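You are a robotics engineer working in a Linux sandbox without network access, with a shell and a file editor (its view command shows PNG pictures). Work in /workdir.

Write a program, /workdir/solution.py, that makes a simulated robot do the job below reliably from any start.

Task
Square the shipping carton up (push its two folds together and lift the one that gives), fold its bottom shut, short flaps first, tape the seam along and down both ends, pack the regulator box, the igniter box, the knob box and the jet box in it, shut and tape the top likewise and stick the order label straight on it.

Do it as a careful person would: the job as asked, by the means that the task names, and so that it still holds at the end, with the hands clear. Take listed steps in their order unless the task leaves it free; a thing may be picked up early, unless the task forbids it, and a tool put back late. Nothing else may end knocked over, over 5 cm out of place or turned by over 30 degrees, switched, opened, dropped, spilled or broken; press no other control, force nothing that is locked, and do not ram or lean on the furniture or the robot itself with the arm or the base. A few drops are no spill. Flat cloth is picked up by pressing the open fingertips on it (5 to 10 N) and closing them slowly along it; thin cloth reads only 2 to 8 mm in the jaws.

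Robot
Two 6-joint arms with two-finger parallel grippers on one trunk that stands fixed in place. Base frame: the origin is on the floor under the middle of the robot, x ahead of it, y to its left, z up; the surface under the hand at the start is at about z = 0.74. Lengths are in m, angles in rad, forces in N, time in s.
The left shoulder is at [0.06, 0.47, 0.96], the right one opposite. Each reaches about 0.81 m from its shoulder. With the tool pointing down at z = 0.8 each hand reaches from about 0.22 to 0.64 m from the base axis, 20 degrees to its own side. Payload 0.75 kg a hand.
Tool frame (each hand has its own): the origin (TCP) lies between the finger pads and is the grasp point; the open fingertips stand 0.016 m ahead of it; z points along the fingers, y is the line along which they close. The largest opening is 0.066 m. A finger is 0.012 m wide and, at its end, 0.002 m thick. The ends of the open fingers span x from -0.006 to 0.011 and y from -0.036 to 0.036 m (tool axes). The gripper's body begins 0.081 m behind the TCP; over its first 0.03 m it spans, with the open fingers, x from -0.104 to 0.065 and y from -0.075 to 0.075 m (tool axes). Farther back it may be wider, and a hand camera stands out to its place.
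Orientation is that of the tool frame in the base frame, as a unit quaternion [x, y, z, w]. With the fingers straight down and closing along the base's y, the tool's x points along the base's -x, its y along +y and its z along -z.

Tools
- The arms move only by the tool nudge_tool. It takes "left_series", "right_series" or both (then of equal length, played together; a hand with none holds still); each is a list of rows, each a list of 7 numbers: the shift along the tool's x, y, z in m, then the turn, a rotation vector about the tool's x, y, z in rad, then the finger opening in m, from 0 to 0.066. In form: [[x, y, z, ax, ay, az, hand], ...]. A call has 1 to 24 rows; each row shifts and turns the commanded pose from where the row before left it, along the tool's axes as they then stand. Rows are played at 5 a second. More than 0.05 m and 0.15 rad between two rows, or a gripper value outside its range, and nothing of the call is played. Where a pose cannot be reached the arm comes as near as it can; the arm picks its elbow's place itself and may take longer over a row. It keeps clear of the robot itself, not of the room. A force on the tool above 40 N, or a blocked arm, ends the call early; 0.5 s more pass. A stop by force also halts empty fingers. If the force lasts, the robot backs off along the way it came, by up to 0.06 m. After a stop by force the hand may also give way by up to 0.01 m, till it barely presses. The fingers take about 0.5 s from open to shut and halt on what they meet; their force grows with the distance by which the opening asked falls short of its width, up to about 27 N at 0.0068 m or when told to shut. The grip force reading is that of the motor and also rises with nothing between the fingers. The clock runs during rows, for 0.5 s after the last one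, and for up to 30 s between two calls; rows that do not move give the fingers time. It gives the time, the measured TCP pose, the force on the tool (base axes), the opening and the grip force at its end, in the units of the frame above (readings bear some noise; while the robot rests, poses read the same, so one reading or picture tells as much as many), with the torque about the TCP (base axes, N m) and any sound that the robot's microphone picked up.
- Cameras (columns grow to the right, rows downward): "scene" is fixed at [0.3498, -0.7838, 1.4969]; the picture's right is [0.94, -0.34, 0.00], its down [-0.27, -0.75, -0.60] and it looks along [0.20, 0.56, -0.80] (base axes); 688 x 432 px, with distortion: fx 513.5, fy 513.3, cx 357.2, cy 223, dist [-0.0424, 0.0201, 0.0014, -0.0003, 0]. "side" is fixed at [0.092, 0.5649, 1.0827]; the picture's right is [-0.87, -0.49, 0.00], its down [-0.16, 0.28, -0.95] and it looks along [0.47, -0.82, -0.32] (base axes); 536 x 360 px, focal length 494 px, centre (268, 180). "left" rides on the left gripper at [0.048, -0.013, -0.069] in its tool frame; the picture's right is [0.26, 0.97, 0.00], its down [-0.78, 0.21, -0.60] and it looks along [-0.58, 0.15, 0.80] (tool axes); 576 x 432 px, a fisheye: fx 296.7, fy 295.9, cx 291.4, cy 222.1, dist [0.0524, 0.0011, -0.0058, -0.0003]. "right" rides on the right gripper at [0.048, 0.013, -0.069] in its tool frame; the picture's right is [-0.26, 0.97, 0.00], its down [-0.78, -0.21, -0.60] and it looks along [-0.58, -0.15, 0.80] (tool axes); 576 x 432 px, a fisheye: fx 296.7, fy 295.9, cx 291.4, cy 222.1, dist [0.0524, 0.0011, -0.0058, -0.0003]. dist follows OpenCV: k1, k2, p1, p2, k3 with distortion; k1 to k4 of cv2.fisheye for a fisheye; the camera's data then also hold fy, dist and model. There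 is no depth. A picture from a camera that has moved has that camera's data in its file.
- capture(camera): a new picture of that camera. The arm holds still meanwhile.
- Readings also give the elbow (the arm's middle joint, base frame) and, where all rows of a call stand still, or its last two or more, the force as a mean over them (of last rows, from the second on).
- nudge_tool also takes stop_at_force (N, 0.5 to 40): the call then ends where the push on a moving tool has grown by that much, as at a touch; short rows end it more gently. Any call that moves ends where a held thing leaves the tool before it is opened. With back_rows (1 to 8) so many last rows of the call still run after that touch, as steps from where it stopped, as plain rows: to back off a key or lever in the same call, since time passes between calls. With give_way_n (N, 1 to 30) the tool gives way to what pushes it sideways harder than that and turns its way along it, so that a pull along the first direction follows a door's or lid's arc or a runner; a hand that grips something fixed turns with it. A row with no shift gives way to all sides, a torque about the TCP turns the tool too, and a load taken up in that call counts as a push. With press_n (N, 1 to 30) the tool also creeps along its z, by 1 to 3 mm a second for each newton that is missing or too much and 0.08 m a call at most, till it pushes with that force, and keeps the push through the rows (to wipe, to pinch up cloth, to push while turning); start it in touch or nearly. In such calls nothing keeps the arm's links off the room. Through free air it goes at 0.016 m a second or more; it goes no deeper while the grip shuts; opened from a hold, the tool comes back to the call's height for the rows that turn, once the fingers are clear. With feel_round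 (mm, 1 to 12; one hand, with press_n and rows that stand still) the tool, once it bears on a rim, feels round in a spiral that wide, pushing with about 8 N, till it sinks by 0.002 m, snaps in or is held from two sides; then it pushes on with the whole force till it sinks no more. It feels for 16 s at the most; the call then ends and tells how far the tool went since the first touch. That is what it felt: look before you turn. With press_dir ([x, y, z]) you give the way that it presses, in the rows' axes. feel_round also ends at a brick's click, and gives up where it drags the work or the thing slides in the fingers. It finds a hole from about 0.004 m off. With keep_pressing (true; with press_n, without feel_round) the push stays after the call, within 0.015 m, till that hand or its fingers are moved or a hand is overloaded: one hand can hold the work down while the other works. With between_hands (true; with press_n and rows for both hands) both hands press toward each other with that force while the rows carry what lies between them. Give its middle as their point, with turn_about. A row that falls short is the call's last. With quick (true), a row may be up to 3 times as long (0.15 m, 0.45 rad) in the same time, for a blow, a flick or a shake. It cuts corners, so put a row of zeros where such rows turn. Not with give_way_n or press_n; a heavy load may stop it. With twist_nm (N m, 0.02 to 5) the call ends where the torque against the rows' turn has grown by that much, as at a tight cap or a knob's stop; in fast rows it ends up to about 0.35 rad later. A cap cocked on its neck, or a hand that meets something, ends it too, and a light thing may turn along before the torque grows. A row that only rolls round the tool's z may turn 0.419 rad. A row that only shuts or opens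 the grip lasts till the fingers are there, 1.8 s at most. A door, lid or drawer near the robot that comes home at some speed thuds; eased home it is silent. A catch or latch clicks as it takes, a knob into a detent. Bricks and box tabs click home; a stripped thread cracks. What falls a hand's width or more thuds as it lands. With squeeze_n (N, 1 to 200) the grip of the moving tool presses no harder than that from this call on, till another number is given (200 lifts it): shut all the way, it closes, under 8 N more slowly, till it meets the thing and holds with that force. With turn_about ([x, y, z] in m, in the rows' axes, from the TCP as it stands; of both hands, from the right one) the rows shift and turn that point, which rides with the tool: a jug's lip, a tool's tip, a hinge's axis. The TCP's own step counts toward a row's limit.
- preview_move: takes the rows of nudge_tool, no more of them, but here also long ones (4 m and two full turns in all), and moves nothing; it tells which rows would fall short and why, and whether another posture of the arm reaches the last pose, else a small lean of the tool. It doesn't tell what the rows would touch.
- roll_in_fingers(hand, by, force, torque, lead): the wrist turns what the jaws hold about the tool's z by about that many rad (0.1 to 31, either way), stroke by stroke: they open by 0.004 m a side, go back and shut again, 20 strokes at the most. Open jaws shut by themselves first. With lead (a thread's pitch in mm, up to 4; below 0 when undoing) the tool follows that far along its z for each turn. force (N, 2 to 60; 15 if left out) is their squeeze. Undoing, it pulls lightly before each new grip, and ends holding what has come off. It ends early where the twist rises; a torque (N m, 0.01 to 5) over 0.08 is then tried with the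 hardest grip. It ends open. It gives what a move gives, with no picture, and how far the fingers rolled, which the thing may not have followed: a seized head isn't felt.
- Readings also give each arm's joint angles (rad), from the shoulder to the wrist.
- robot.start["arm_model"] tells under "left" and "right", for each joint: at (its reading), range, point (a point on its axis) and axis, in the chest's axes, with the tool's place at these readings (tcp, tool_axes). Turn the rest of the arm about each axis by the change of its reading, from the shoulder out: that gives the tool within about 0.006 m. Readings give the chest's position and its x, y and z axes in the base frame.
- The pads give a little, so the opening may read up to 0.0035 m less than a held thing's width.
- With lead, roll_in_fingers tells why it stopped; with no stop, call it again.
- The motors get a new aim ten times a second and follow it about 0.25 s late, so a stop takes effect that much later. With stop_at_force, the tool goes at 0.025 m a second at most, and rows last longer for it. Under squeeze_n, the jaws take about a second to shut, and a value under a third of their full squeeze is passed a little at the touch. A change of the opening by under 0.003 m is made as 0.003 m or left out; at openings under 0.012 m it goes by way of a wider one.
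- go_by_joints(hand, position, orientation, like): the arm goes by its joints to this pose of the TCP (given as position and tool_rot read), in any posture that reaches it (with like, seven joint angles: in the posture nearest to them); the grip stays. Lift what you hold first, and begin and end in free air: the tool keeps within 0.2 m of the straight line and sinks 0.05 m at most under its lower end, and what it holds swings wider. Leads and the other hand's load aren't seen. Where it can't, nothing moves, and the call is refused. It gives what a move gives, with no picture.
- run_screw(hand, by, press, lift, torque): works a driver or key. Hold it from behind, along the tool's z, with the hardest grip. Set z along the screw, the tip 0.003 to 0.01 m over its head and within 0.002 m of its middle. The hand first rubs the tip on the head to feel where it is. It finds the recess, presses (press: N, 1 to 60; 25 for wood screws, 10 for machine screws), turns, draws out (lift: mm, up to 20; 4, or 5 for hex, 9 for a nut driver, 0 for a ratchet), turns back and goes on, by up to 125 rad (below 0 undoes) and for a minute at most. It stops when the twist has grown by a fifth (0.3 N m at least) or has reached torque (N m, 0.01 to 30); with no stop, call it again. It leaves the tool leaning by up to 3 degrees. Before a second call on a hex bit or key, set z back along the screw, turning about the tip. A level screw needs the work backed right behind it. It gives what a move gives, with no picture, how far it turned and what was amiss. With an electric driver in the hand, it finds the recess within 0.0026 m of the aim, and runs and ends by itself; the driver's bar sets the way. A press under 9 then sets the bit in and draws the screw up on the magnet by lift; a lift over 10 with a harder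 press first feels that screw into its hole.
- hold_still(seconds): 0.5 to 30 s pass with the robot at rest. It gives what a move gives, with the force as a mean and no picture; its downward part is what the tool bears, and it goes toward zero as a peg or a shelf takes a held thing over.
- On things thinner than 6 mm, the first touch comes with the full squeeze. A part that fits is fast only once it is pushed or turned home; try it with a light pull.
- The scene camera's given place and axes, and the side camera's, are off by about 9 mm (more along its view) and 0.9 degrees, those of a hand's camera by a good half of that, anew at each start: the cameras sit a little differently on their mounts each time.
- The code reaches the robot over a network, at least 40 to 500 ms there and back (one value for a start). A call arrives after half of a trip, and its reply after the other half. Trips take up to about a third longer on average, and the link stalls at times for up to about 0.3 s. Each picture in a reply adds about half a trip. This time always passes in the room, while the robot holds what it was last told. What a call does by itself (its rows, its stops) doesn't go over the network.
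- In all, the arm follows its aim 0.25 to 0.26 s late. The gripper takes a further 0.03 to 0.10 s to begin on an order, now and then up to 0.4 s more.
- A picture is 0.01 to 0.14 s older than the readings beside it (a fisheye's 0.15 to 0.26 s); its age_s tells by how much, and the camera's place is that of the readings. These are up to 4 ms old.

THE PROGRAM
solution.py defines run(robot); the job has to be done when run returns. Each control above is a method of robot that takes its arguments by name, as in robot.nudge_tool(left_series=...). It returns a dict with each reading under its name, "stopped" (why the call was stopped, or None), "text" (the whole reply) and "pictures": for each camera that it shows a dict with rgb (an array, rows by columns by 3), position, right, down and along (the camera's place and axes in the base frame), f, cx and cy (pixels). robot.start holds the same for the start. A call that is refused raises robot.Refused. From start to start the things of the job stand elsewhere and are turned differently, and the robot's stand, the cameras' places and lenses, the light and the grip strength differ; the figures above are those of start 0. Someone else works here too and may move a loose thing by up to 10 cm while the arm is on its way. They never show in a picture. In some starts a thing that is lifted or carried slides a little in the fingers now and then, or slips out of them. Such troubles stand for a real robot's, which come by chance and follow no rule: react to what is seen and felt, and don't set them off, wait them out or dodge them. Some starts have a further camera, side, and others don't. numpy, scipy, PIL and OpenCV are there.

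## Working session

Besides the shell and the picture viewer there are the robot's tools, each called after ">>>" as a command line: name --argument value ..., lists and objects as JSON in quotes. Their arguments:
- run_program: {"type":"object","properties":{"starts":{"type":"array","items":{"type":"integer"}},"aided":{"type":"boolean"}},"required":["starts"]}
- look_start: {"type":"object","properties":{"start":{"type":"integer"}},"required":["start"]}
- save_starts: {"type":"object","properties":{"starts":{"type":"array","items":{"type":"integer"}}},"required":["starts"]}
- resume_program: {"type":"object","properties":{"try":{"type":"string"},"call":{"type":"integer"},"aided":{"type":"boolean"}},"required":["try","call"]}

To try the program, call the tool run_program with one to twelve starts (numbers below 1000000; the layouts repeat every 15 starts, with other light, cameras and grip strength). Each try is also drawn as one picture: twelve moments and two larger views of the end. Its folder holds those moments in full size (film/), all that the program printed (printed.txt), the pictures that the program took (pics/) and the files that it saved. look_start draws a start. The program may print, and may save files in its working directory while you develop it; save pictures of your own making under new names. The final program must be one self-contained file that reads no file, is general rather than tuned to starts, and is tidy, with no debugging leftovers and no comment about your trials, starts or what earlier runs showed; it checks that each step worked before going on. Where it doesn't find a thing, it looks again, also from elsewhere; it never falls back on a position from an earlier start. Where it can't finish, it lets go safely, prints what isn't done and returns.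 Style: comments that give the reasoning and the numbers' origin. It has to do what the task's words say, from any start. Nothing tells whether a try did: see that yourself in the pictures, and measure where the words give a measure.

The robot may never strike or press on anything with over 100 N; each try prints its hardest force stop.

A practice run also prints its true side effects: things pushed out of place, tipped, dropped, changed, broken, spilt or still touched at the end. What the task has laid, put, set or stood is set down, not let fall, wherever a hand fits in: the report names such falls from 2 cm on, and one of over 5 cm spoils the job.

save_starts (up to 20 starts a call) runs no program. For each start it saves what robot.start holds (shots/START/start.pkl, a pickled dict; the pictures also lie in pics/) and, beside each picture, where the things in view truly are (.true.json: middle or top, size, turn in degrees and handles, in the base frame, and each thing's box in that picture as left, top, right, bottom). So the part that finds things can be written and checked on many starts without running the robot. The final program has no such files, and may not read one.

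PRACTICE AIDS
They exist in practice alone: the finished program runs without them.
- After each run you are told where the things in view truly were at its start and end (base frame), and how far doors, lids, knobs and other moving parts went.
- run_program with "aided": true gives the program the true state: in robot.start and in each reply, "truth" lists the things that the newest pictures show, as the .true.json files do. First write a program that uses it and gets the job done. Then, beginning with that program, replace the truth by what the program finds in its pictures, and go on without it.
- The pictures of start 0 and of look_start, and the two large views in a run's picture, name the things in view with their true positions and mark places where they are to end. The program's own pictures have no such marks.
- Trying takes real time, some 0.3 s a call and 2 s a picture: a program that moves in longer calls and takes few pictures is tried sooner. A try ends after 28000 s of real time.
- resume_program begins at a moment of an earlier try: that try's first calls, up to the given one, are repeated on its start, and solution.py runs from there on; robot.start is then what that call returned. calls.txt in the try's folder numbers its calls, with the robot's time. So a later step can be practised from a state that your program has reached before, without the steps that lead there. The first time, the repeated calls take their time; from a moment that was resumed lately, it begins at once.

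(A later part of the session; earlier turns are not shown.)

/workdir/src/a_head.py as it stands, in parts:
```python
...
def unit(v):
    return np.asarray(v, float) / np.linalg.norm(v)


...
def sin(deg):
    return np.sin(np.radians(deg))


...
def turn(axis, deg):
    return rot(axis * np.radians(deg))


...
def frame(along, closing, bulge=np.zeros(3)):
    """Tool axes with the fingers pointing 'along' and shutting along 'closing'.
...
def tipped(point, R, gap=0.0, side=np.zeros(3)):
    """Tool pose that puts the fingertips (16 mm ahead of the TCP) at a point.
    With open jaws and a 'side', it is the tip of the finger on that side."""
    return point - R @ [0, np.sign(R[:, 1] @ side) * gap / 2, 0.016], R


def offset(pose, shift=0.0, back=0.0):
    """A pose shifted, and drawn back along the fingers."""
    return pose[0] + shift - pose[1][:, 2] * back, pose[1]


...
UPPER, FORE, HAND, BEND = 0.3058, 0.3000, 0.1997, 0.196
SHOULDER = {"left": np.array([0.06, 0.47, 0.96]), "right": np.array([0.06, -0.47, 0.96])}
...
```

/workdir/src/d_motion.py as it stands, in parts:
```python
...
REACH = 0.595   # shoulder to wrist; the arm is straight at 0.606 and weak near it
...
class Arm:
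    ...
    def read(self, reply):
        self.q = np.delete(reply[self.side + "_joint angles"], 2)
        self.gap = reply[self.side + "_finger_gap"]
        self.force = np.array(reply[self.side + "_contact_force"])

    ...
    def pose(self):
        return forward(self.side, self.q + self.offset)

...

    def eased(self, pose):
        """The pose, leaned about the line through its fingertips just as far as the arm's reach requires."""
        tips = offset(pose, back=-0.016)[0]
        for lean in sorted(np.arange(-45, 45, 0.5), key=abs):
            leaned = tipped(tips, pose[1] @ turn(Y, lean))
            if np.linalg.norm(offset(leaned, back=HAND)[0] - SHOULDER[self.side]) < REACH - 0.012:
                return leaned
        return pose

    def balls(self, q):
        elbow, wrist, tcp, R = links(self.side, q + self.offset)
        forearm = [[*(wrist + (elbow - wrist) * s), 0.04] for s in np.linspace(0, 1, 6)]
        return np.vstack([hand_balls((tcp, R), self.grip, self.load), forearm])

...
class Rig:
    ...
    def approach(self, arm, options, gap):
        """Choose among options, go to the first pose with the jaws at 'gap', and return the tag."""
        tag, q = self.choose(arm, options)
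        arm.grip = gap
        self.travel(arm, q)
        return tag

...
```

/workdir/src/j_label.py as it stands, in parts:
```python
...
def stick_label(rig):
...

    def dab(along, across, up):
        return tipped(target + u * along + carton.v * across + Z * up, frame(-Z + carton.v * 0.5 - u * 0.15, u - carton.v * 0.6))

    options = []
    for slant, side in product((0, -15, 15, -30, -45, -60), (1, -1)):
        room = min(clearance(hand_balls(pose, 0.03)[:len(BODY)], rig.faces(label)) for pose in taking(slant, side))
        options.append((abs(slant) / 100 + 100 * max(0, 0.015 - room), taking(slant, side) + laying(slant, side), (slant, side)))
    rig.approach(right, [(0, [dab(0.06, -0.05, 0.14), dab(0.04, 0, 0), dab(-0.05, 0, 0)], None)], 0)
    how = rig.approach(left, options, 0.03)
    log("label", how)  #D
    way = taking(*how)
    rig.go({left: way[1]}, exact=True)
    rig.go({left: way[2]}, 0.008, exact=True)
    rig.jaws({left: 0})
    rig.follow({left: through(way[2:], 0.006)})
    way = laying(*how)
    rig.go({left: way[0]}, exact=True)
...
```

View /tmp/m.png

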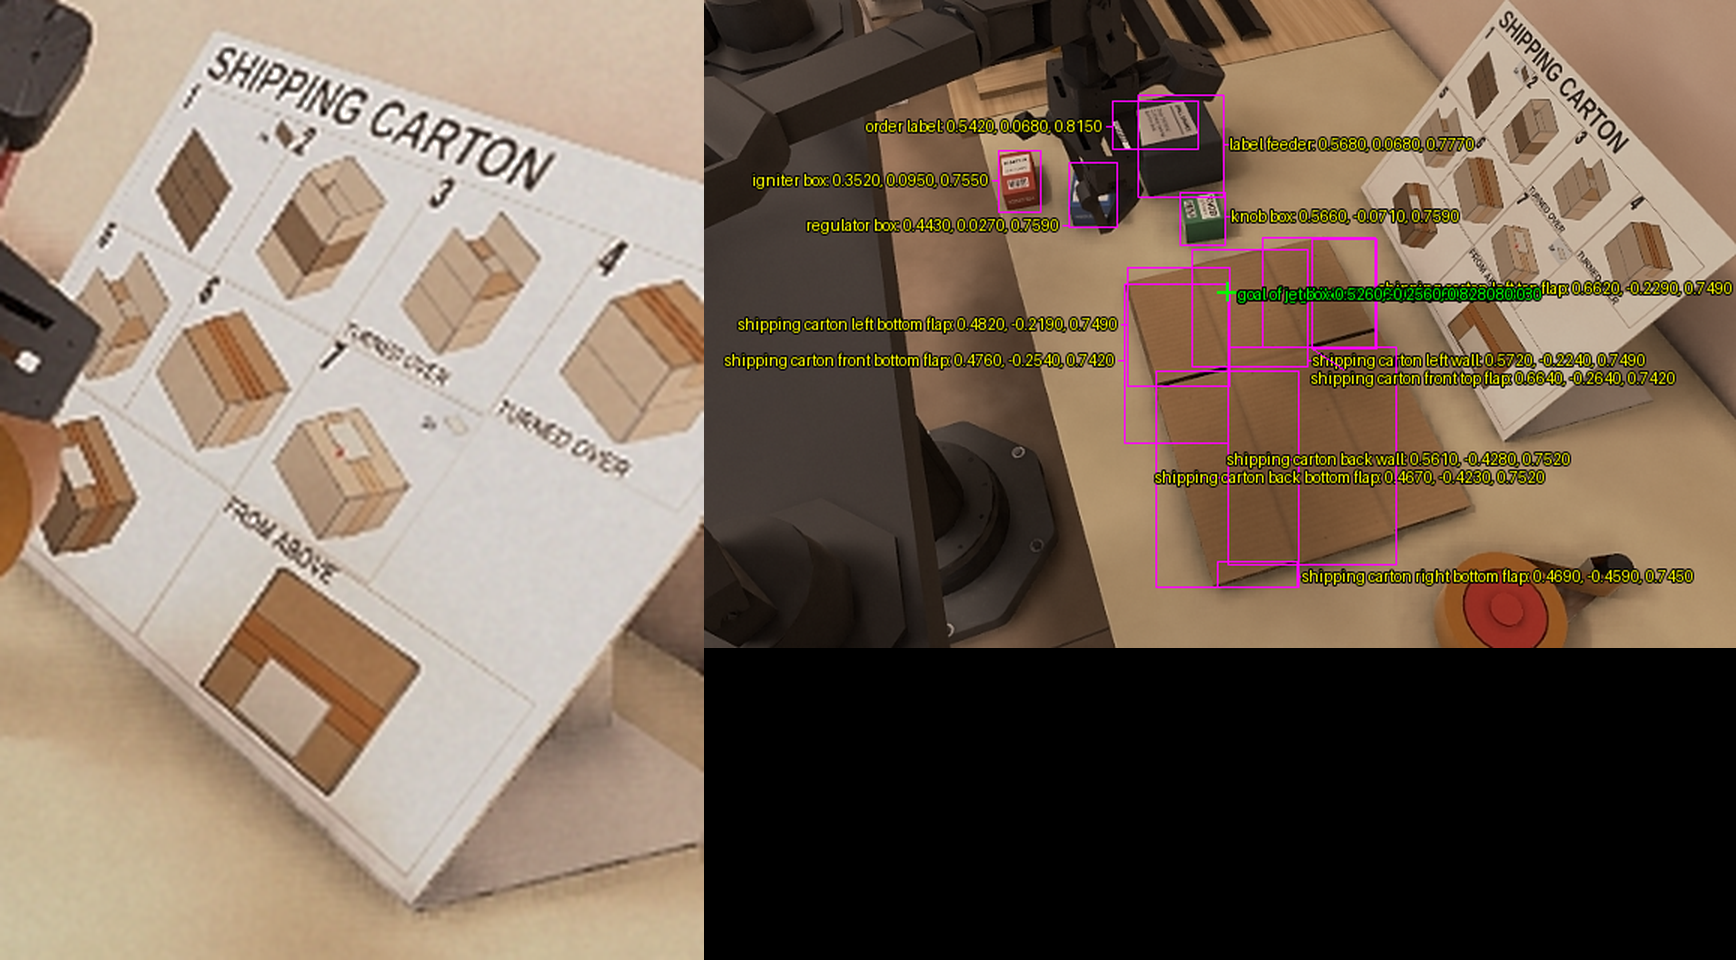

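```bash
cd /workdir; python3 - <<'E'
def sub(f,a,b):
    s=open(f).read(); assert s.count(a)>=1,(f,a); open(f,'w').write(s.replace(a,b))
s=open('src/d_motion.py').read(); a=s.index('    def eased('); b=s.index('    def balls(')
s=s[:a]+'''    def eased(self, pose):
        """The pose, leaned about its fingertips toward the shoulder just as far as the arm's reach requires."""
        tips = offset(pose, back=-0.016)[0]
        axis = unit(np.cross(pose[1][:, 2], tips - SHOULDER[self.side]))
        for lean in np.arange(0, 45, 0.5):
            leaned = tipped(tips, turn(axis, lean) @ pose[1])
            if np.linalg.norm(offset(leaned, back=HAND)[0] - SHOULDER[self.side]) < REACH - 0.012:
                return leaned
        return pose

'''+s[b:]
open('src/d_motion.py','w').write(s)
f='src/j_label.py'
sub(f,'''    def dab(along, across, up):
        return tipped(target + u * along + carton.v * across + Z * up, frame(-Z + carton.v * 0.5 - u * 0.15, u - carton.v * 0.6))
''','''    def dab(along, across, up, axes=None):
        return tipped(target + u * along + carton.v * across + Z * up, pressing if axes is None else axes)
''')
sub(f,'''    rig.approach(right, [(0, [dab(0.06, -0.05, 0.14), dab(0.04, 0, 0), dab(-0.05, 0, 0)], None)], 0)
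''','''    rolls = {roll: frame(-Z + carton.v * 0.6 - u * 0.15, turn(Z, roll) @ u) for roll in (0, -30, 30, 180, 150, -150)}
    pressing = rig.approach(right, [(abs(sin(roll)), [dab(0.06, -0.05, 0.14, R), dab(0.04, 0.022, 0, R), dab(-0.05, 0.022, 0, R)], R)
                                    for roll, R in rolls.items()], 0)
''')
E
dev/cfg None 99; (python3 dev/scan.py 8 '[(0,0,a) for a in (-4,0,4)]+[(10,10,0),(-10,10,0),(10,-10,0)]' > /tmp/o1 &  python3 dev/scan.py 3 '[(0,0,a) for a in (-4,0,4)]+[(10,10,0),(-10,-10,0),(10,-10,0)]' >/tmp/o2; wait); cat /tmp/o1 /tmp/o2 | sed 's/[a-zA-Z_]*:1[.0-9]*\/5[0-8][0-9]//g' | tr -s ' ' | grep -v '^ *$' | cut -c1-200
```

```text
(0, 0, -4) layout 8 clock 863 cpu 4 tight: []
 run_taBr:0.33/569 run_taTr:0.30/578
(0, 0, 0) layout 8 clock 862 cpu 4 tight: []
(0, 0, 4) layout 8 clock 862 cpu 4 tight: []
 run_taBr:0.31/569 run_taTr:0.29/576
(10, 10, 0) layout 8 clock 865 cpu 4 tight: []
(-10, 10, 0) layout 8 clock 863 cpu 4 tight: []
(10, -10, 0) layout 8 clock 860 cpu 4 tight: []
(0, 0, -4) layout 3 clock 878 cpu 5 tight: []
(0, 0, 0) layout 3 clock 880 cpu 5 tight: []
(0, 0, 4) layout 3 clock 891 cpu 5 tight: []
(10, 10, 0) layout 3 clock 879 cpu 5 tight: []
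(-10, -10, 0) layout 3 clock 880 cpu 5 tight: []
(10, -10, 0) layout 3 clock 878 cpu 6 tight: []
```

```bash
cd /workdir; (python3 dev/mk2.py '(0,2,4,6,8,10,12,14)' 99 'TROUBLE|NO CHAIN|arrangement [1-9]' > /tmp/o1 2>&1 &  python3 dev/mk2.py '(1,3,7,11,13)' 99 'TROUBLE|NO CHAIN|arrangement [1-9]' >/tmp/o2 2>&1; wait); cat /tmp/o1 /tmp/o2 | tr -s ' ' | cut -c1-160
```

```text
layout 0 clock 1182 cpu 16 tight: ['-0.003']
layout 2 clock 1181 cpu 11 tight: []
layout 4 clock 1084 cpu 8 tight: []
layout 6 clock 1113 cpu 9 tight: []
layout 8 clock 1068 cpu 8 tight: []
layout 10 clock 1171 cpu 20 tight: []
layout 12 clock 1132 cpu 10 tight: []
layout 14 clock 1117 cpu 15 tight: []
layout 1 clock 1179 cpu 11 tight: []
layout 3 clock 1141 cpu 11 tight: []
layout 7 clock 1152 cpu 12 tight: []
layout 11 clock 1295 cpu 16 tight: []
layout 13 clock 1128 cpu 13 tight: []
```

```bash
cd /workdir; dev/cfg None 99 dev/gs.py
```

```text
(no output)
```

>>> run_program --starts '[3,8,13,0]' --aided true

```text
start 3: the program ran to its end; ended at 245 s after 124 calls; force stops 0; side effects: spares right is still touched; spares left is still touched; picture: runs/081_start3/film.png
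truly, at the start (base frame, m): shipping carton middle [0.454, -0.134, 0.742], turned -90.0 degrees; regulator box middle [0.306, 0.097, 0.759], turned -164.0 degrees; shipping carton inside top [0.409, -0.134, 0.828], turned -90.0 degrees; igniter box middle [0.399, 0.242, 0.755], turned -28.0 degrees; knob box middle [0.455, 0.037, 0.759], turned 141.0 degrees; jet box middle [0.523, 0.246, 0.753], turned -146.0 degrees; order label middle [0.574, 0.142, 0.815], turned -90.0 degrees; shipping carton front bottom flap middle [0.36, -0.134, 0.742], turned to 0.0 degrees (shut 90.0, open 0.0); shipping carton left bottom flap middle [0.364, -0.098, 0.749], turned to 0.0 degrees (shut 90.0, open 0.0); shipping carton back bottom flap middle [0.36, -0.303, 0.752], turned to 0.0 degrees (shut 90.0, open 0.0); shipping carton left wall middle [0.454, -0.098, 0.749], turned to 2.0 degrees (shut 90.0, open 0.0); shipping carton back wall middle [0.454, -0.303, 0.752], turned to 178.0 degrees (shut 90.0, open 0.0); shipping carton right bottom flap middle [0.364, -0.339, 0.745], turned to -0.0 degrees (shut 90.0, open 0.0); shipping carton right wall middle [0.454, -0.339, 0.745], turned to 2.0 degrees (shut 90.0, open 0.0); shipping carton front top flap middle [0.548, -0.134, 0.742], turned to 0.0 degrees (shut 90.0, open 0.0); shipping carton left top flap middle [0.544, -0.098, 0.749], turned to 0.0 degrees (shut 90.0, open 0.0)
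truly, at the end (base frame, m): shipping carton middle [0.444, -0.116, 0.787], turned -76.0 degrees; regulator box middle [0.309, 0.181, 0.759], turned 0.0 degrees; shipping carton inside top [0.393, -0.095, 0.868], turned -76.0 degrees; igniter box middle [0.399, 0.242, 0.755], turned -28.0 degrees; knob box middle [0.454, 0.163, 0.759], turned 119.0 degrees; jet box middle [0.52, 0.241, 0.753], turned -90.0 degrees; order label middle [0.574, 0.142, 0.815], turned -90.0 degrees; shipping carton left wall middle [0.436, -0.082, 0.78], turned to 2.0 degrees (shut 90.0, open 0.0); shipping carton right wall middle [0.491, -0.298, 0.868], turned to 2.0 degrees (shut 90.0, open 0.0); shipping carton right bottom flap middle [0.404, -0.32, 0.868], turned to 0.0 degrees (shut 90.0, open 0.0); shipping carton left bottom flap middle [0.349, -0.104, 0.78], turned to 0.1 degrees (shut 90.0, open 0.0); shipping carton back wall middle [0.483, -0.264, 0.861], turned to 178.0 degrees (shut 90.0, open 0.0); shipping carton left top flap middle [0.523, -0.059, 0.78], turned to 0.0 degrees (shut 90.0, open 0.0); shipping carton right top flap middle [0.578, -0.276, 0.868], turned to -0.0 degrees (shut 90.0, open 0.0); shipping carton back bottom flap middle [0.392, -0.287, 0.861], turned to 0.0 degrees (shut 90.0, open 0.0); shipping carton front bottom flap middle [0.354, -0.139, 0.787], turned to 0.0 degrees (shut 90.0, open 0.0)
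truly, parts that move: shipping carton front bottom flap turns from 90 (shut) to 0 (open) degrees: 0 at the start, 0 to 0.1 on the way, 0 at the end; shipping carton left bottom flap turns from 90 (shut) to 0 (open) degrees: 0 at the start, 0 to 0.3 on the way, 0.1 at the end; shipping carton back bottom flap turns from 90 (shut) to 0 (open) degrees: 0 at the start, 0 to 0 on the way, 0 at the end; shipping carton left wall turns from 90 (shut) to 0 (open) degrees: 2 at the start, 2 to 2.1 on the way, 2 at the end; shipping carton back wall turns from 90 (shut) to 0 (open) degrees: 178 at the start, 178 to 178 on the way, 178 at the end; shipping carton right bottom flap turns from 90 (shut) to 0 (open) degrees: -0 at the start, -0 to -0 on the way, 0 at the end; shipping carton right wall turns from 90 (shut) to 0 (open) degrees: 2 at the start, 2 to 2 on the way, 2 at the end; shipping carton front top flap turns from 90 (shut) to 0 (open) degrees: 0 at the start, 0 to 0 on the way, 0 at the end
Not done from 'square_up' on: stopped in row 22 (right hand): the arm was blocked (hand on something outside); the commanded pose is now the measured one

start 8: the program ran to its end; ended at 400 s after 194 calls; force stops 0; side effects: spares back bottom is still touched; spares front bottom is still touched; sp gun is still touched; picture: runs/081_start8/film.png
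truly, at the start (base frame, m): shipping carton middle [0.439, -0.166, 0.742], turned -84.0 degrees; regulator box middle [0.401, 0.112, 0.759], turned -75.0 degrees; shipping carton inside top [0.395, -0.171, 0.828], turned -84.0 degrees; igniter box middle [0.501, 0.209, 0.755], turned 177.0 degrees; knob box middle [0.501, 0.091, 0.759], turned -97.0 degrees; jet box middle [0.434, 0.291, 0.753], turned -87.0 degrees; order label middle [0.668, 0.168, 0.815], turned -108.0 degrees; shipping carton left wall middle [0.436, -0.132, 0.749], turned to 2.0 degrees (shut 90.0, open 0.0); shipping carton left bottom flap middle [0.346, -0.14, 0.749], turned to 0.0 degrees (shut 90.0, open 0.0); shipping carton front bottom flap middle [0.346, -0.176, 0.742], turned to 0.0 degrees (shut 90.0, open 0.0); shipping carton left top flap middle [0.525, -0.123, 0.749], turned to 0.0 degrees (shut 90.0, open 0.0); shipping carton back wall middle [0.456, -0.336, 0.752], turned to 178.0 degrees (shut 90.0, open 0.0); shipping carton front top flap middle [0.532, -0.157, 0.742], turned to 0.0 degrees (shut 90.0, open 0.0); shipping carton back bottom flap middle [0.363, -0.345, 0.752], turned to 0.0 degrees (shut 90.0, open 0.0); shipping carton right wall middle [0.459, -0.371, 0.745], turned to 2.0 degrees (shut 90.0, open 0.0); shipping carton right bottom flap middle [0.37, -0.379, 0.745], turned to -0.0 degrees (shut 90.0, open 0.0)
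truly, at the end (base frame, m): shipping carton middle [0.375, -0.094, 0.876], turned -38.0 degrees; regulator box middle [0.402, 0.183, 0.759], turned -90.0 degrees; shipping carton inside top [0.429, -0.026, 0.921], turned -38.0 degrees; igniter box middle [0.501, 0.209, 0.755], turned 177.0 degrees; knob box middle [0.553, 0.138, 0.759], turned -120.0 degrees; jet box middle [0.434, 0.291, 0.753], turned -87.0 degrees; order label middle [0.668, 0.168, 0.815], turned -108.0 degrees; shipping carton front bottom flap middle [0.402, -0.06, 0.927], turned to 89.9 degrees (shut 90.0, open 0.0); shipping carton back bottom flap middle [0.461, 0.005, 0.927], turned to 89.9 degrees (shut 90.0, open 0.0); shipping carton left bottom flap middle [0.369, 0.02, 0.923], turned to 89.8 degrees (shut 90.0, open 0.0); red tape gun middle [0.642, -0.203, 0.92], turned 148.0 degrees; shipping carton right bottom flap middle [0.494, -0.075, 0.919], turned to 95.0 degrees (shut 90.0, open 0.0); shipping carton back wall middle [0.488, 0.038, 0.876], turned to 92.3 degrees (shut 90.0, open 0.0); shipping carton left wall middle [0.336, 0.048, 0.876], turned to 87.7 degrees (shut 90.0, open 0.0); shipping carton right wall middle [0.527, -0.103, 0.876], turned to 87.7 degrees (shut 90.0, open 0.0); shipping carton front top flap middle [0.375, -0.094, 0.783], turned to -0.6 degrees (shut 90.0, open 0.0)
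truly, parts that move: shipping carton left wall turns from 90 (shut) to 0 (open) degrees: 2 at the start, 2 to 135 on the way, 87.7 at the end; shipping carton left bottom flap turns from 90 (shut) to 0 (open) degrees: 0 at the start, 0 to 157.2 on the way, 89.8 at the end; shipping carton front bottom flap turns from 90 (shut) to 0 (open) degrees: 0 at the start, -2.6 to 90.4 on the way, 89.9 at the end; shipping carton left top flap turns from 90 (shut) to 0 (open) degrees: 0 at the start, -0.5 to 0 on the way, -0.5 at the end; shipping carton back wall turns from 90 (shut) to 0 (open) degrees: 178 at the start, 45 to 178 on the way, 92.3 at the end; shipping carton front top flap turns from 90 (shut) to 0 (open) degrees: 0 at the start, -2.8 to 1.4 on the way, -0.6 at the end; shipping carton back bottom flap turns from 90 (shut) to 0 (open) degrees: 0 at the start, -3.3 to 90.4 on the way, 89.9 at the end; shipping carton right wall turns from 90 (shut) to 0 (open) degrees: 2 at the start, 2 to 135 on the way, 87.7 at the end
Not done from 'tape_seam' on: stopped in row 3 (right hand): the arm was blocked; the commanded pose is now the measured one

start 13: the program ran to its end; ended at 727 s after 303 calls; force stops 1, the hardest at 45 N; side effects: none; picture: runs/081_start13/film.png
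truly, at the start (base frame, m): shipping carton middle [0.497, -0.247, 0.742], turned -107.0 degrees; regulator box middle [0.402, -0.04, 0.759], turned -92.0 degrees; shipping carton inside top [0.454, -0.234, 0.828], turned -107.0 degrees; igniter box middle [0.379, 0.078, 0.755], turned 89.0 degrees; knob box middle [0.462, 0.196, 0.759], turned 114.0 degrees; jet box middle [0.562, 0.179, 0.753], turned 103.0 degrees; order label middle [0.575, 0.039, 0.815], turned -98.0 degrees; shipping carton back bottom flap middle [0.359, -0.383, 0.752], turned to 0.0 degrees (shut 90.0, open 0.0); shipping carton front bottom flap middle [0.407, -0.22, 0.742], turned to 0.0 degrees (shut 90.0, open 0.0); shipping carton back wall middle [0.449, -0.41, 0.752], turned to 178.0 degrees (shut 90.0, open 0.0); shipping carton left bottom flap middle [0.421, -0.188, 0.749], turned to 0.0 degrees (shut 90.0, open 0.0); shipping carton right bottom flap middle [0.353, -0.418, 0.745], turned to -0.0 degrees (shut 90.0, open 0.0); shipping carton left wall middle [0.507, -0.213, 0.749], turned to 2.0 degrees (shut 90.0, open 0.0); shipping carton right wall middle [0.439, -0.444, 0.745], turned to 2.0 degrees (shut 90.0, open 0.0); label feeder middle [0.6, 0.036, 0.777], turned -98.0 degrees; rack post middle [0.489, 0.343, 0.806], turned -90.0 degrees
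truly, at the end (base frame, m): shipping carton middle [0.448, 0.025, 0.792], turned -41.0 degrees; regulator box middle [0.355, 0.163, 0.759], turned -91.0 degrees; shipping carton inside top [0.392, -0.041, 0.748], turned -41.0 degrees; igniter box middle [0.338, 0.235, 0.755], turned 89.0 degrees; knob box middle [0.462, 0.196, 0.759], turned 114.0 degrees; jet box middle [0.562, 0.179, 0.753], turned 103.0 degrees; order label middle [0.575, 0.039, 0.815], turned -98.0 degrees; shipping carton left wall middle [0.302, 0.036, 0.792], turned to 87.7 degrees (shut 90.0, open 0.0); shipping carton left top flap middle [0.302, 0.036, 0.882], turned to -0.3 degrees (shut 90.0, open 0.0); shipping carton left bottom flap middle [0.336, 0.01, 0.745], turned to 89.7 degrees (shut 90.0, open 0.0); shipping carton front top flap middle [0.46, 0.039, 0.882], turned to -24.8 degrees (shut 90.0, open 0.0); shipping carton front bottom flap middle [0.42, -0.007, 0.742], turned to 90.0 degrees (shut 90.0, open 0.0); parts board middle [0.399, 0.369, 0.753], turned -90.0 degrees; rack post middle [0.489, 0.343, 0.806], turned -90.0 degrees; brass thumb nut middle [0.36, 0.393, 0.761], turned -90.0 degrees; brass thumb nut middle [0.304, 0.393, 0.761], turned -90.0 degrees
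truly, parts that move: shipping carton back bottom flap turns from 90 (shut) to 0 (open) degrees: 0 at the start, -5 to 90.4 on the way, 90 at the end; shipping carton front bottom flap turns from 90 (shut) to 0 (open) degrees: 0 at the start, -2.6 to 90.3 on the way, 90 at the end; shipping carton back wall turns from 90 (shut) to 0 (open) degrees: 178 at the start, 45 to 178 on the way, 92.3 at the end; shipping carton left bottom flap turns from 90 (shut) to 0 (open) degrees: 0 at the start, 0 to 161.5 on the way, 89.7 at the end; shipping carton right bottom flap turns from 90 (shut) to 0 (open) degrees: -0 at the start, -0 to 156.3 on the way, 91 at the end; shipping carton left wall turns from 90 (shut) to 0 (open) degrees: 2 at the start, 2 to 135 on the way, 87.7 at the end; shipping carton right wall turns from 90 (shut) to 0 (open) degrees: 2 at the start, 2 to 135 on the way, 87.7 at the end; shipping carton back top flap turns from 90 (shut) to 0 (open) degrees: 0 at the start, -52.8 to 2.9 on the way, -25.1 at the end
Not done from 'pack' on: stopped in row 8 (left hand): the held thing left the tool; the commanded pose is now the measured one

start 0: the program ran to its end; ended at 127 s after 54 calls; force stops 0; side effects: none; picture: runs/081_start0/film.png
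truly, at the start (base frame, m): shipping carton middle [0.57, -0.259, 0.742], turned -93.0 degrees; regulator box middle [0.443, 0.027, 0.759], turned 161.0 degrees; shipping carton inside top [0.526, -0.256, 0.828], turned -93.0 degrees; igniter box middle [0.352, 0.095, 0.755], turned -6.0 degrees; knob box middle [0.566, -0.071, 0.759], turned -98.0 degrees; jet box middle [0.452, 0.194, 0.753], turned 140.0 degrees; order label middle [0.542, 0.068, 0.815], turned -92.0 degrees; shipping carton left bottom flap middle [0.482, -0.219, 0.749], turned to 0.0 degrees (shut 90.0, open 0.0); shipping carton front bottom flap middle [0.476, -0.254, 0.742], turned to 0.0 degrees (shut 90.0, open 0.0); shipping carton left wall middle [0.572, -0.224, 0.749], turned to 2.0 degrees (shut 90.0, open 0.0); shipping carton back bottom flap middle [0.467, -0.423, 0.752], turned to 0.0 degrees (shut 90.0, open 0.0); label feeder middle [0.568, 0.068, 0.777], turned -92.0 degrees; shipping carton right bottom flap middle [0.469, -0.459, 0.745], turned to -0.0 degrees (shut 90.0, open 0.0); shipping carton back wall middle [0.561, -0.428, 0.752], turned to 178.0 degrees (shut 90.0, open 0.0); shipping carton left top flap middle [0.662, -0.229, 0.749], turned to 0.0 degrees (shut 90.0, open 0.0); shipping carton front top flap middle [0.664, -0.264, 0.742], turned to 0.0 degrees (shut 90.0, open 0.0)
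truly, at the end (base frame, m): shipping carton middle [0.57, -0.259, 0.742], turned -93.0 degrees; regulator box middle [0.38, -0.033, 0.759], turned 160.0 degrees; shipping carton inside top [0.526, -0.256, 0.828], turned -93.0 degrees; igniter box middle [0.352, 0.095, 0.755], turned -6.0 degrees; knob box middle [0.566, -0.071, 0.759], turned -98.0 degrees; jet box middle [0.452, 0.194, 0.753], turned 140.0 degrees; order label middle [0.542, 0.068, 0.815], turned -92.0 degrees; label feeder middle [0.567, 0.067, 0.777], turned -92.0 degrees; shipping carton left bottom flap middle [0.482, -0.219, 0.749], turned to 0.0 degrees (shut 90.0, open 0.0); shipping carton front bottom flap middle [0.476, -0.254, 0.742], turned to 0.0 degrees (shut 90.0, open 0.0); shipping carton left wall middle [0.572, -0.224, 0.749], turned to 2.0 degrees (shut 90.0, open 0.0); shipping carton left top flap middle [0.662, -0.229, 0.749], turned to 0.0 degrees (shut 90.0, open 0.0); rack post middle [0.539, 0.343, 0.806], turned -90.0 degrees; shipping carton front top flap middle [0.664, -0.264, 0.742], turned to 0.0 degrees (shut 90.0, open 0.0); parts board middle [0.449, 0.369, 0.753], turned -90.0 degrees; brass thumb nut middle [0.41, 0.393, 0.761], turned -90.0 degrees
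truly, parts that move: shipping carton left bottom flap turns from 90 (shut) to 0 (open) degrees: 0 at the start, 0 to 0 on the way, 0 at the end; shipping carton front bottom flap turns from 90 (shut) to 0 (open) degrees: 0 at the start, 0 to 0 on the way, 0 at the end; shipping carton left wall turns from 90 (shut) to 0 (open) degrees: 2 at the start, 2 to 2 on the way, 2 at the end; shipping carton back bottom flap turns from 90 (shut) to 0 (open) degrees: 0 at the start, 0 to 0 on the way, 0 at the end; shipping carton right bottom flap turns from 90 (shut) to 0 (open) degrees: -0 at the start, -0 to -0 on the way, -0 at the end; shipping carton back wall turns from 90 (shut) to 0 (open) degrees: 178 at the start, 178 to 178 on the way, 178 at the end; shipping carton left top flap turns from 90 (shut) to 0 (open) degrees: 0 at the start, 0 to 0 on the way, 0 at the end; shipping carton front top flap turns from 90 (shut) to 0 (open) degrees: 0 at the start, 0 to 0 on the way, 0 at the end
Not done from 'make_room' on: the regulator box was not gripped
```

```bash
cd /workdir; RUN=081_start3 dev/lg . 150 | sed -n '/STEP 2/,$p' | grep -v '^shot\|^travel'; echo; RUN=081_start8 dev/lg . 150 | tail -22 | grep -v '^shot\|^travel'
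```

```text
STEP 2 square_up
194 r [0.419 -0.241 0.97] miss [0 0 0] [0 0 0] F [-7 -4 -2] g 65.9
 locate carton [0.94 165] [0.445 -0.132 -89.849] moved [-0.441 0.288 0.003]
squaring at [0.445 -0.132 -89.849] None
200 l [0.362 -0.054 0.801] miss [2 0 -1] [0 0 0] F [-6 9 0] g 65.9
202 r [0.445 -0.331 0.803] miss [0 2 1] [0 0 0] F [1 1 2] g 65.9
204 l [0.361 -0.055 0.764] miss [1 -1 12] [0 0 0] F [-6 12 16] g 65.9
204 r [0.448 -0.333 0.766] miss [3 -1 14] [0 0 1] F [-8 -4 34] g 65.9
207 l [0.331 -0.075 0.765] miss [5 -2 13] [-1 -1 1] F [4 -3 4] g 65.9
207 r [0.482 -0.323 0.767] miss [6 2 15] [0 -1 1] F [-13 -4 23] g 65.9
209 l [0.327 -0.073 0.805] miss [1 0 3] [0 0 0] F [0 0 -3] g 65.9
209 r [0.478 -0.325 0.801] miss [1 0 -1] [0 0 0] F [-1 0 -4] g 65.9
211 r [0.423 -0.237 0.967] miss [2 -1 -2] [0 0 -1] F [0 -1 -4] g 65.9
 locate carton [0.96 179] [0.432 -0.128 -75.493] moved [2.098 1.648 2.507]
squaring at [0.432 -0.128 -75.493] 0
216 l [0.384 -0.019 0.828] miss [1 0 0] [0 0 0] F [5 -7 -1] g 65.9
219 r [0.489 -0.427 0.82] miss [0 3 2] [1 0 0] F [2 0 3] g 0.0
220 l [0.382 -0.018 0.783] miss [-1 1 1] [0 0 0] F [1 -2 2] g 65.9
220 r [0.49 -0.432 0.77] miss [0 -2 -2] [0 0 0] F [2 1 2] g 0.0
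221 l [0.382 -0.02 0.781] miss [-1 -1 -1] [0 0 0] F [-4 5 3] g 65.9
221 r [0.487 -0.428 0.771] miss [-2 2 -1] [0 0 0] F [6 0 -4] g 0.0
222 l [0.383 -0.02 0.77] miss [0 -1 3] [0 0 0] F [-6 6 6] g 65.9
222 r [0.491 -0.431 0.759] miss [2 -1 1] [0 0 0] F [-7 0 2] g 0.0
224 l [0.389 -0.034 0.77] miss [2 0 3] [0 0 0] F [-6 9 4] g 65.9
224 r [0.487 -0.417 0.757] miss [1 -1 0] [0 0 0] F [7 0 -5] g 0.0
226 r [0.486 -0.414 0.758] miss [7 -24 1] [-1 -1 -1] F [10 -16 -5] g 0.0
slack -0.0012562309737245776
232 r [0.485 -0.407 0.822] miss [6 -19 1] [-2 -1 -1] F [1 -10 -3] g 0.0
 >> 24 [0.441, -0.122, 0.761] -76.0 9 lw=2 rw=2
233 l [0.388 -0.027 0.769] miss [3 1 3] [0 0 0] F [3 -1 -1] g 55.4
234 l [0.389 -0.02 0.768] miss [5 1 4] [0 0 0] F [5 0 0] g 44.8
236 l [0.388 -0.014 0.764] miss [5 2 3] [0 0 0] F [4 0 0] g 33.0
237 l [0.387 -0.009 0.761] miss [6 2 4] [0 0 0] F [2 1 -3] g 22.4
238 l [0.386 -0.004 0.756] miss [6 2 4] [0 0 1] F [0 3 6] g 11.5
240 l [0.385 -0.001 0.754] miss [6 0 7] [0 0 1] F [-1 4 10] g 3.8
245 r [0.484 -0.38 0.914] miss [30 -88 1] [-4 -2 -6] F [3 -1 2] g 0.0 stopped in row 22 (right hand): the arm was blocked (hand on something outside);
stopped in row 22 (right hand): the arm was blocked (hand on something outside); the commanded pose is now the measured one [array([0.18, 0.31, 1.64, 
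TROUBLE stopped in row 22 (right hand): the arm was blocked (hand on something outside); the commanded pose is now the measured one

357 r [0.451 -0.246 1.108] miss [0 -1 -1] [0 1 0] F [9 2 3] g 65.7
 locate carton [0.65 97] [0.432 -0.026 141.54 88.353 89.955 89.957 90.931 88.168] moved [7.18 3.256 0.96]
362 r [0.534 -0.588 1.015] miss [1 1 -2] [1 0 0] F [1 -1 2] g 65.7
 locate tape gun [0.93 88] [0.616 -0.594 18.241] moved [1.718 -0.397 0.101]
368 r [0.583 -0.621 0.886] miss [0 1 2] [0 0 0] F [8 -2 -1] g 49.8
 locate tape gun [0.88 131] [0.616 -0.596 18.443] moved [-0.214 -2.059 0.202]
371 r [0.583 -0.624 0.814] miss [0 0 -1] [0 0 0] F [2 0 3] g 49.8
373 r [0.585 -0.625 0.767] miss [2 -2 2] [0 0 0] F [-5 2 2] g 49.8
374 r [0.581 -0.622 0.763] miss [-2 2 -2] [0 0 0] F [6 -3 -4] g 49.8
jaws [('r', 22.0)]
382 r [0.428 -0.519 0.906] miss [-2 1 -6] [0 1 0] F [6 -1 -7] g 21.7
394 r [0.427 -0.519 0.989] miss [-3 1 -4] [0 1 0] F [-4 4 -4] g 21.7
SAVED gun 081_start8 call 192
399 r [0.677 -0.214 1.033] miss [-1 2 -5] [-2 0 1] F [-12 -1 -6] g 21.7
400 r [0.656 -0.198 0.963] miss [1 0 -53] [-2 4 0] F [-7 -1 -4] g 21.7 stopped in row 3 (right hand): the arm was blocked; the commanded pose is now t
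stopped in row 3 (right hand): the arm was blocked; the commanded pose is now the measured one [array([0.2 , 0.77, 1.07, 1.18, 0.95, -0.96])]
TROUBLE stopped in row 3 (right hand): the arm was blocked; the commanded pose is now the measured one
```

```bash
cd /workdir; RUN=081_start13 dev/lg . 150 | sed -n '/STEP 11/,$p' | grep -v '^shot' | tail -22; echo; RUN=081_start0 dev/lg . 150 | sed -n '/STEP 1/,$p'; RUN=081_start13 dev/lg 'squaring|force|slack' 150
```

```text
STEP 11 pack
arrangement 0 0 0
travel right [-0.1 -0.5 1.7 0 1.3 0] [0 0 0] 0.064
713 r [0.364 -0.494 1.198] miss [-2 -4 -3] [1 0 0] F [3 0 -3] g 65.8
travel left [1.1 0.2 2.1 -0.7 0.7 1.7] [0 0 0] 0.002
717 l [0.31 0.165 0.861] miss [0 -1 1] [0 0 0] F [1 -2 3] g 65.4
 locate regulator box [0.95 52] [0.361 0.166 -0.444] moved [-0.065 -0.134 0.042]
720 l [0.341 0.165 0.809] miss [1 -2 1] [0 0 0] F [-4 5 2] g 65.4
723 l [0.354 0.168 0.772] miss [2 2 1] [0 0 0] F [-3 4 2] g 65.4
jaws [('l', 54.6)]
727 l [0.328 0.167 0.827] miss [18 0 -34] [0 0 0] F [1 -1 0] g 0.0 stopped in row 8 (left hand): the held thing left the tool; the commanded pose is n
stopped in row 8 (left hand): the held thing left the tool; the commanded pose is now the measured one [array([1.04, 0.3 , 2.12, -0.78, 0.58, 1.74])]
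TROUBLE stopped in row 8 (left hand): the held thing left the tool; the commanded pose is now the measured one

STEP 1 make_room
arrangement 0 5 0
park regulator box left [0.439 0.024 71.285] -> [0.529 0.195 240]
travel left [0.8 0.8 0.9 0.2 1.3 1.9] [0 0 0] 0.013
118 l [0.437 0.03 0.865] miss [-3 2 -6] [1 0 0] F [-6 7 0] g 66.0
shot 15 left [0.77 0.84 0.91 0.24 1.3 1.93]
 locate regulator box [0.93 41] [0.44 0.024 71.097] moved [0.825 -0.482 -0.188]
122 l [0.439 0.011 0.814] miss [3 -2 1] [0 -1 0] F [-5 6 1] g 66.0
123 l [0.435 0.013 0.812] miss [-1 0 -1] [0 0 0] F [10 -9 -2] g 66.0
126 l [0.434 0.007 0.773] miss [-1 0 -1] [0 0 0] F [-2 2 4] g 66.0
jaws [('l', 0.0)]
TROUBLE the regulator box was not gripped
squaring at [0.493 -0.24 -105.807] None
squaring at [0.451 -0.204 -105.548] None
203 l [0.389 -0.107 0.768] miss [4 -6 18] [-1 -1 0] F [0 -2 3] g 65.9 stopped in row 8 (right hand): the force on the tool passed its limit at 45 N (t
203 r [0.398 -0.396 0.769] miss [1 0 17] [0 -1 1] F [-3 -1 10] g 65.9 stopped in row 8 (right hand): the force on the tool passed its limit at 45 N (t
stopped in row 8 (right hand): the force on the tool passed its limit at 45 N (the readings are from after the stop); the commanded pose is now the me
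203 l [0.389 -0.107 0.768] miss [0 0 0] [0 0 0] F [0 -2 3] g 65.9 stopped in row 8 (right hand): the force on the tool passed its limit at 45 N (the r
203 r [0.398 -0.396 0.769] miss [0 0 0] [0 0 0] F [-3 -1 10] g 65.9 stopped in row 8 (right hand): the force on the tool passed its limit at 45 N (the
squaring at [0.415 -0.198 -82.076] 0
slack -0.002030075898284201
```

```bash
cd /workdir; for r in 081_start8 081_start13 063_start3 063_start12; do echo $r; RUN=$r dev/lg . 120 | grep -B3 -A2 '^slack'; done; grep -n -i "def \|#" dev/e12.py dev/e11.py | head -0; ls runs/081_start3/film
```

```text
081_start8
166 l [0.411 -0.065 0.769] miss [1 2 1] [0 0 0] F [-7 10 5] g 66.1
166 r [0.448 -0.46 0.758] miss [0 -1 0] [0 0 0] F [4 -3 -2] g 0.0
168 r [0.449 -0.454 0.758] miss [3 -21 0] [-1 0 -1] F [8 -18 -3] g 0.0
slack -0.004732565756594143
173 r [0.448 -0.44 0.821] miss [3 -12 0] [-1 0 0] F [0 -7 -4] g 0.0
 >> 24 [0.441, -0.157, 0.744] -84.0 1 lw=22 rw=22
081_start13
226 l [0.383 -0.098 0.77] miss [2 1 2] [0 0 0] F [-8 15 7] g 65.9
226 r [0.437 -0.491 0.758] miss [2 -1 1] [0 0 0] F [7 -2 -4] g 0.0
228 r [0.437 -0.487 0.761] miss [5 -23 3] [-1 -1 -1] F [8 -22 -3] g 0.0
slack -0.002030075898284201
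234 r [0.433 -0.473 0.823] miss [1 -12 2] [-1 -1 0] F [0 -7 -3] g 0.0
 >> 24 [0.42, -0.198, 0.744] -83.0 1 lw=22 rw=22
063_start3
206 l [0.402 -0.027 0.772] miss [5 3 5] [0 0 0] F [-6 13 12] g 65.9
206 r [0.412 -0.426 0.757] miss [1 -3 -2] [0 0 0] F [-5 -1 2] g 0.0
208 r [0.414 -0.419 0.757] miss [3 -21 -1] [-2 0 0] F [-6 -21 6] g 0.0
slack -0.004644514215228173
213 r [0.412 -0.405 0.819] miss [1 -13 -2] [-1 0 0] F [0 -7 -3] g 0.0
 >> 24 [0.436, -0.124, 0.742] -89.0 0 lw=24 rw=24
063_start12
402 l [0.34 -0.003 0.771] miss [1 1 3] [0 0 0] F [-4 8 4] g 66.0
402 r [0.398 -0.393 0.758] miss [-2 0 0] [0 0 -1] F [0 -1 3] g 0.0
405 r [0.402 -0.39 0.758] miss [7 -23 0] [-1 -1 -1] F [-1 -27 2] g 0.0
slack -0.002318099341638444
410 r [0.399 -0.377 0.821] miss [3 -12 0] [-1 0 0] F [1 -10 -3] g 0.0
 >> 24 [0.385, -0.095, 0.742] -81.0 0 lw=24
00_0s.png
01_21s.png
02_38s.png
03_49s.png
04_68s.png
05_85s.png
06_108s.png
07_133s.png
08_160s.png
09_179s.png
10_211s.png
11_245s.png
```

View /workdir/runs/081_start3/film.png

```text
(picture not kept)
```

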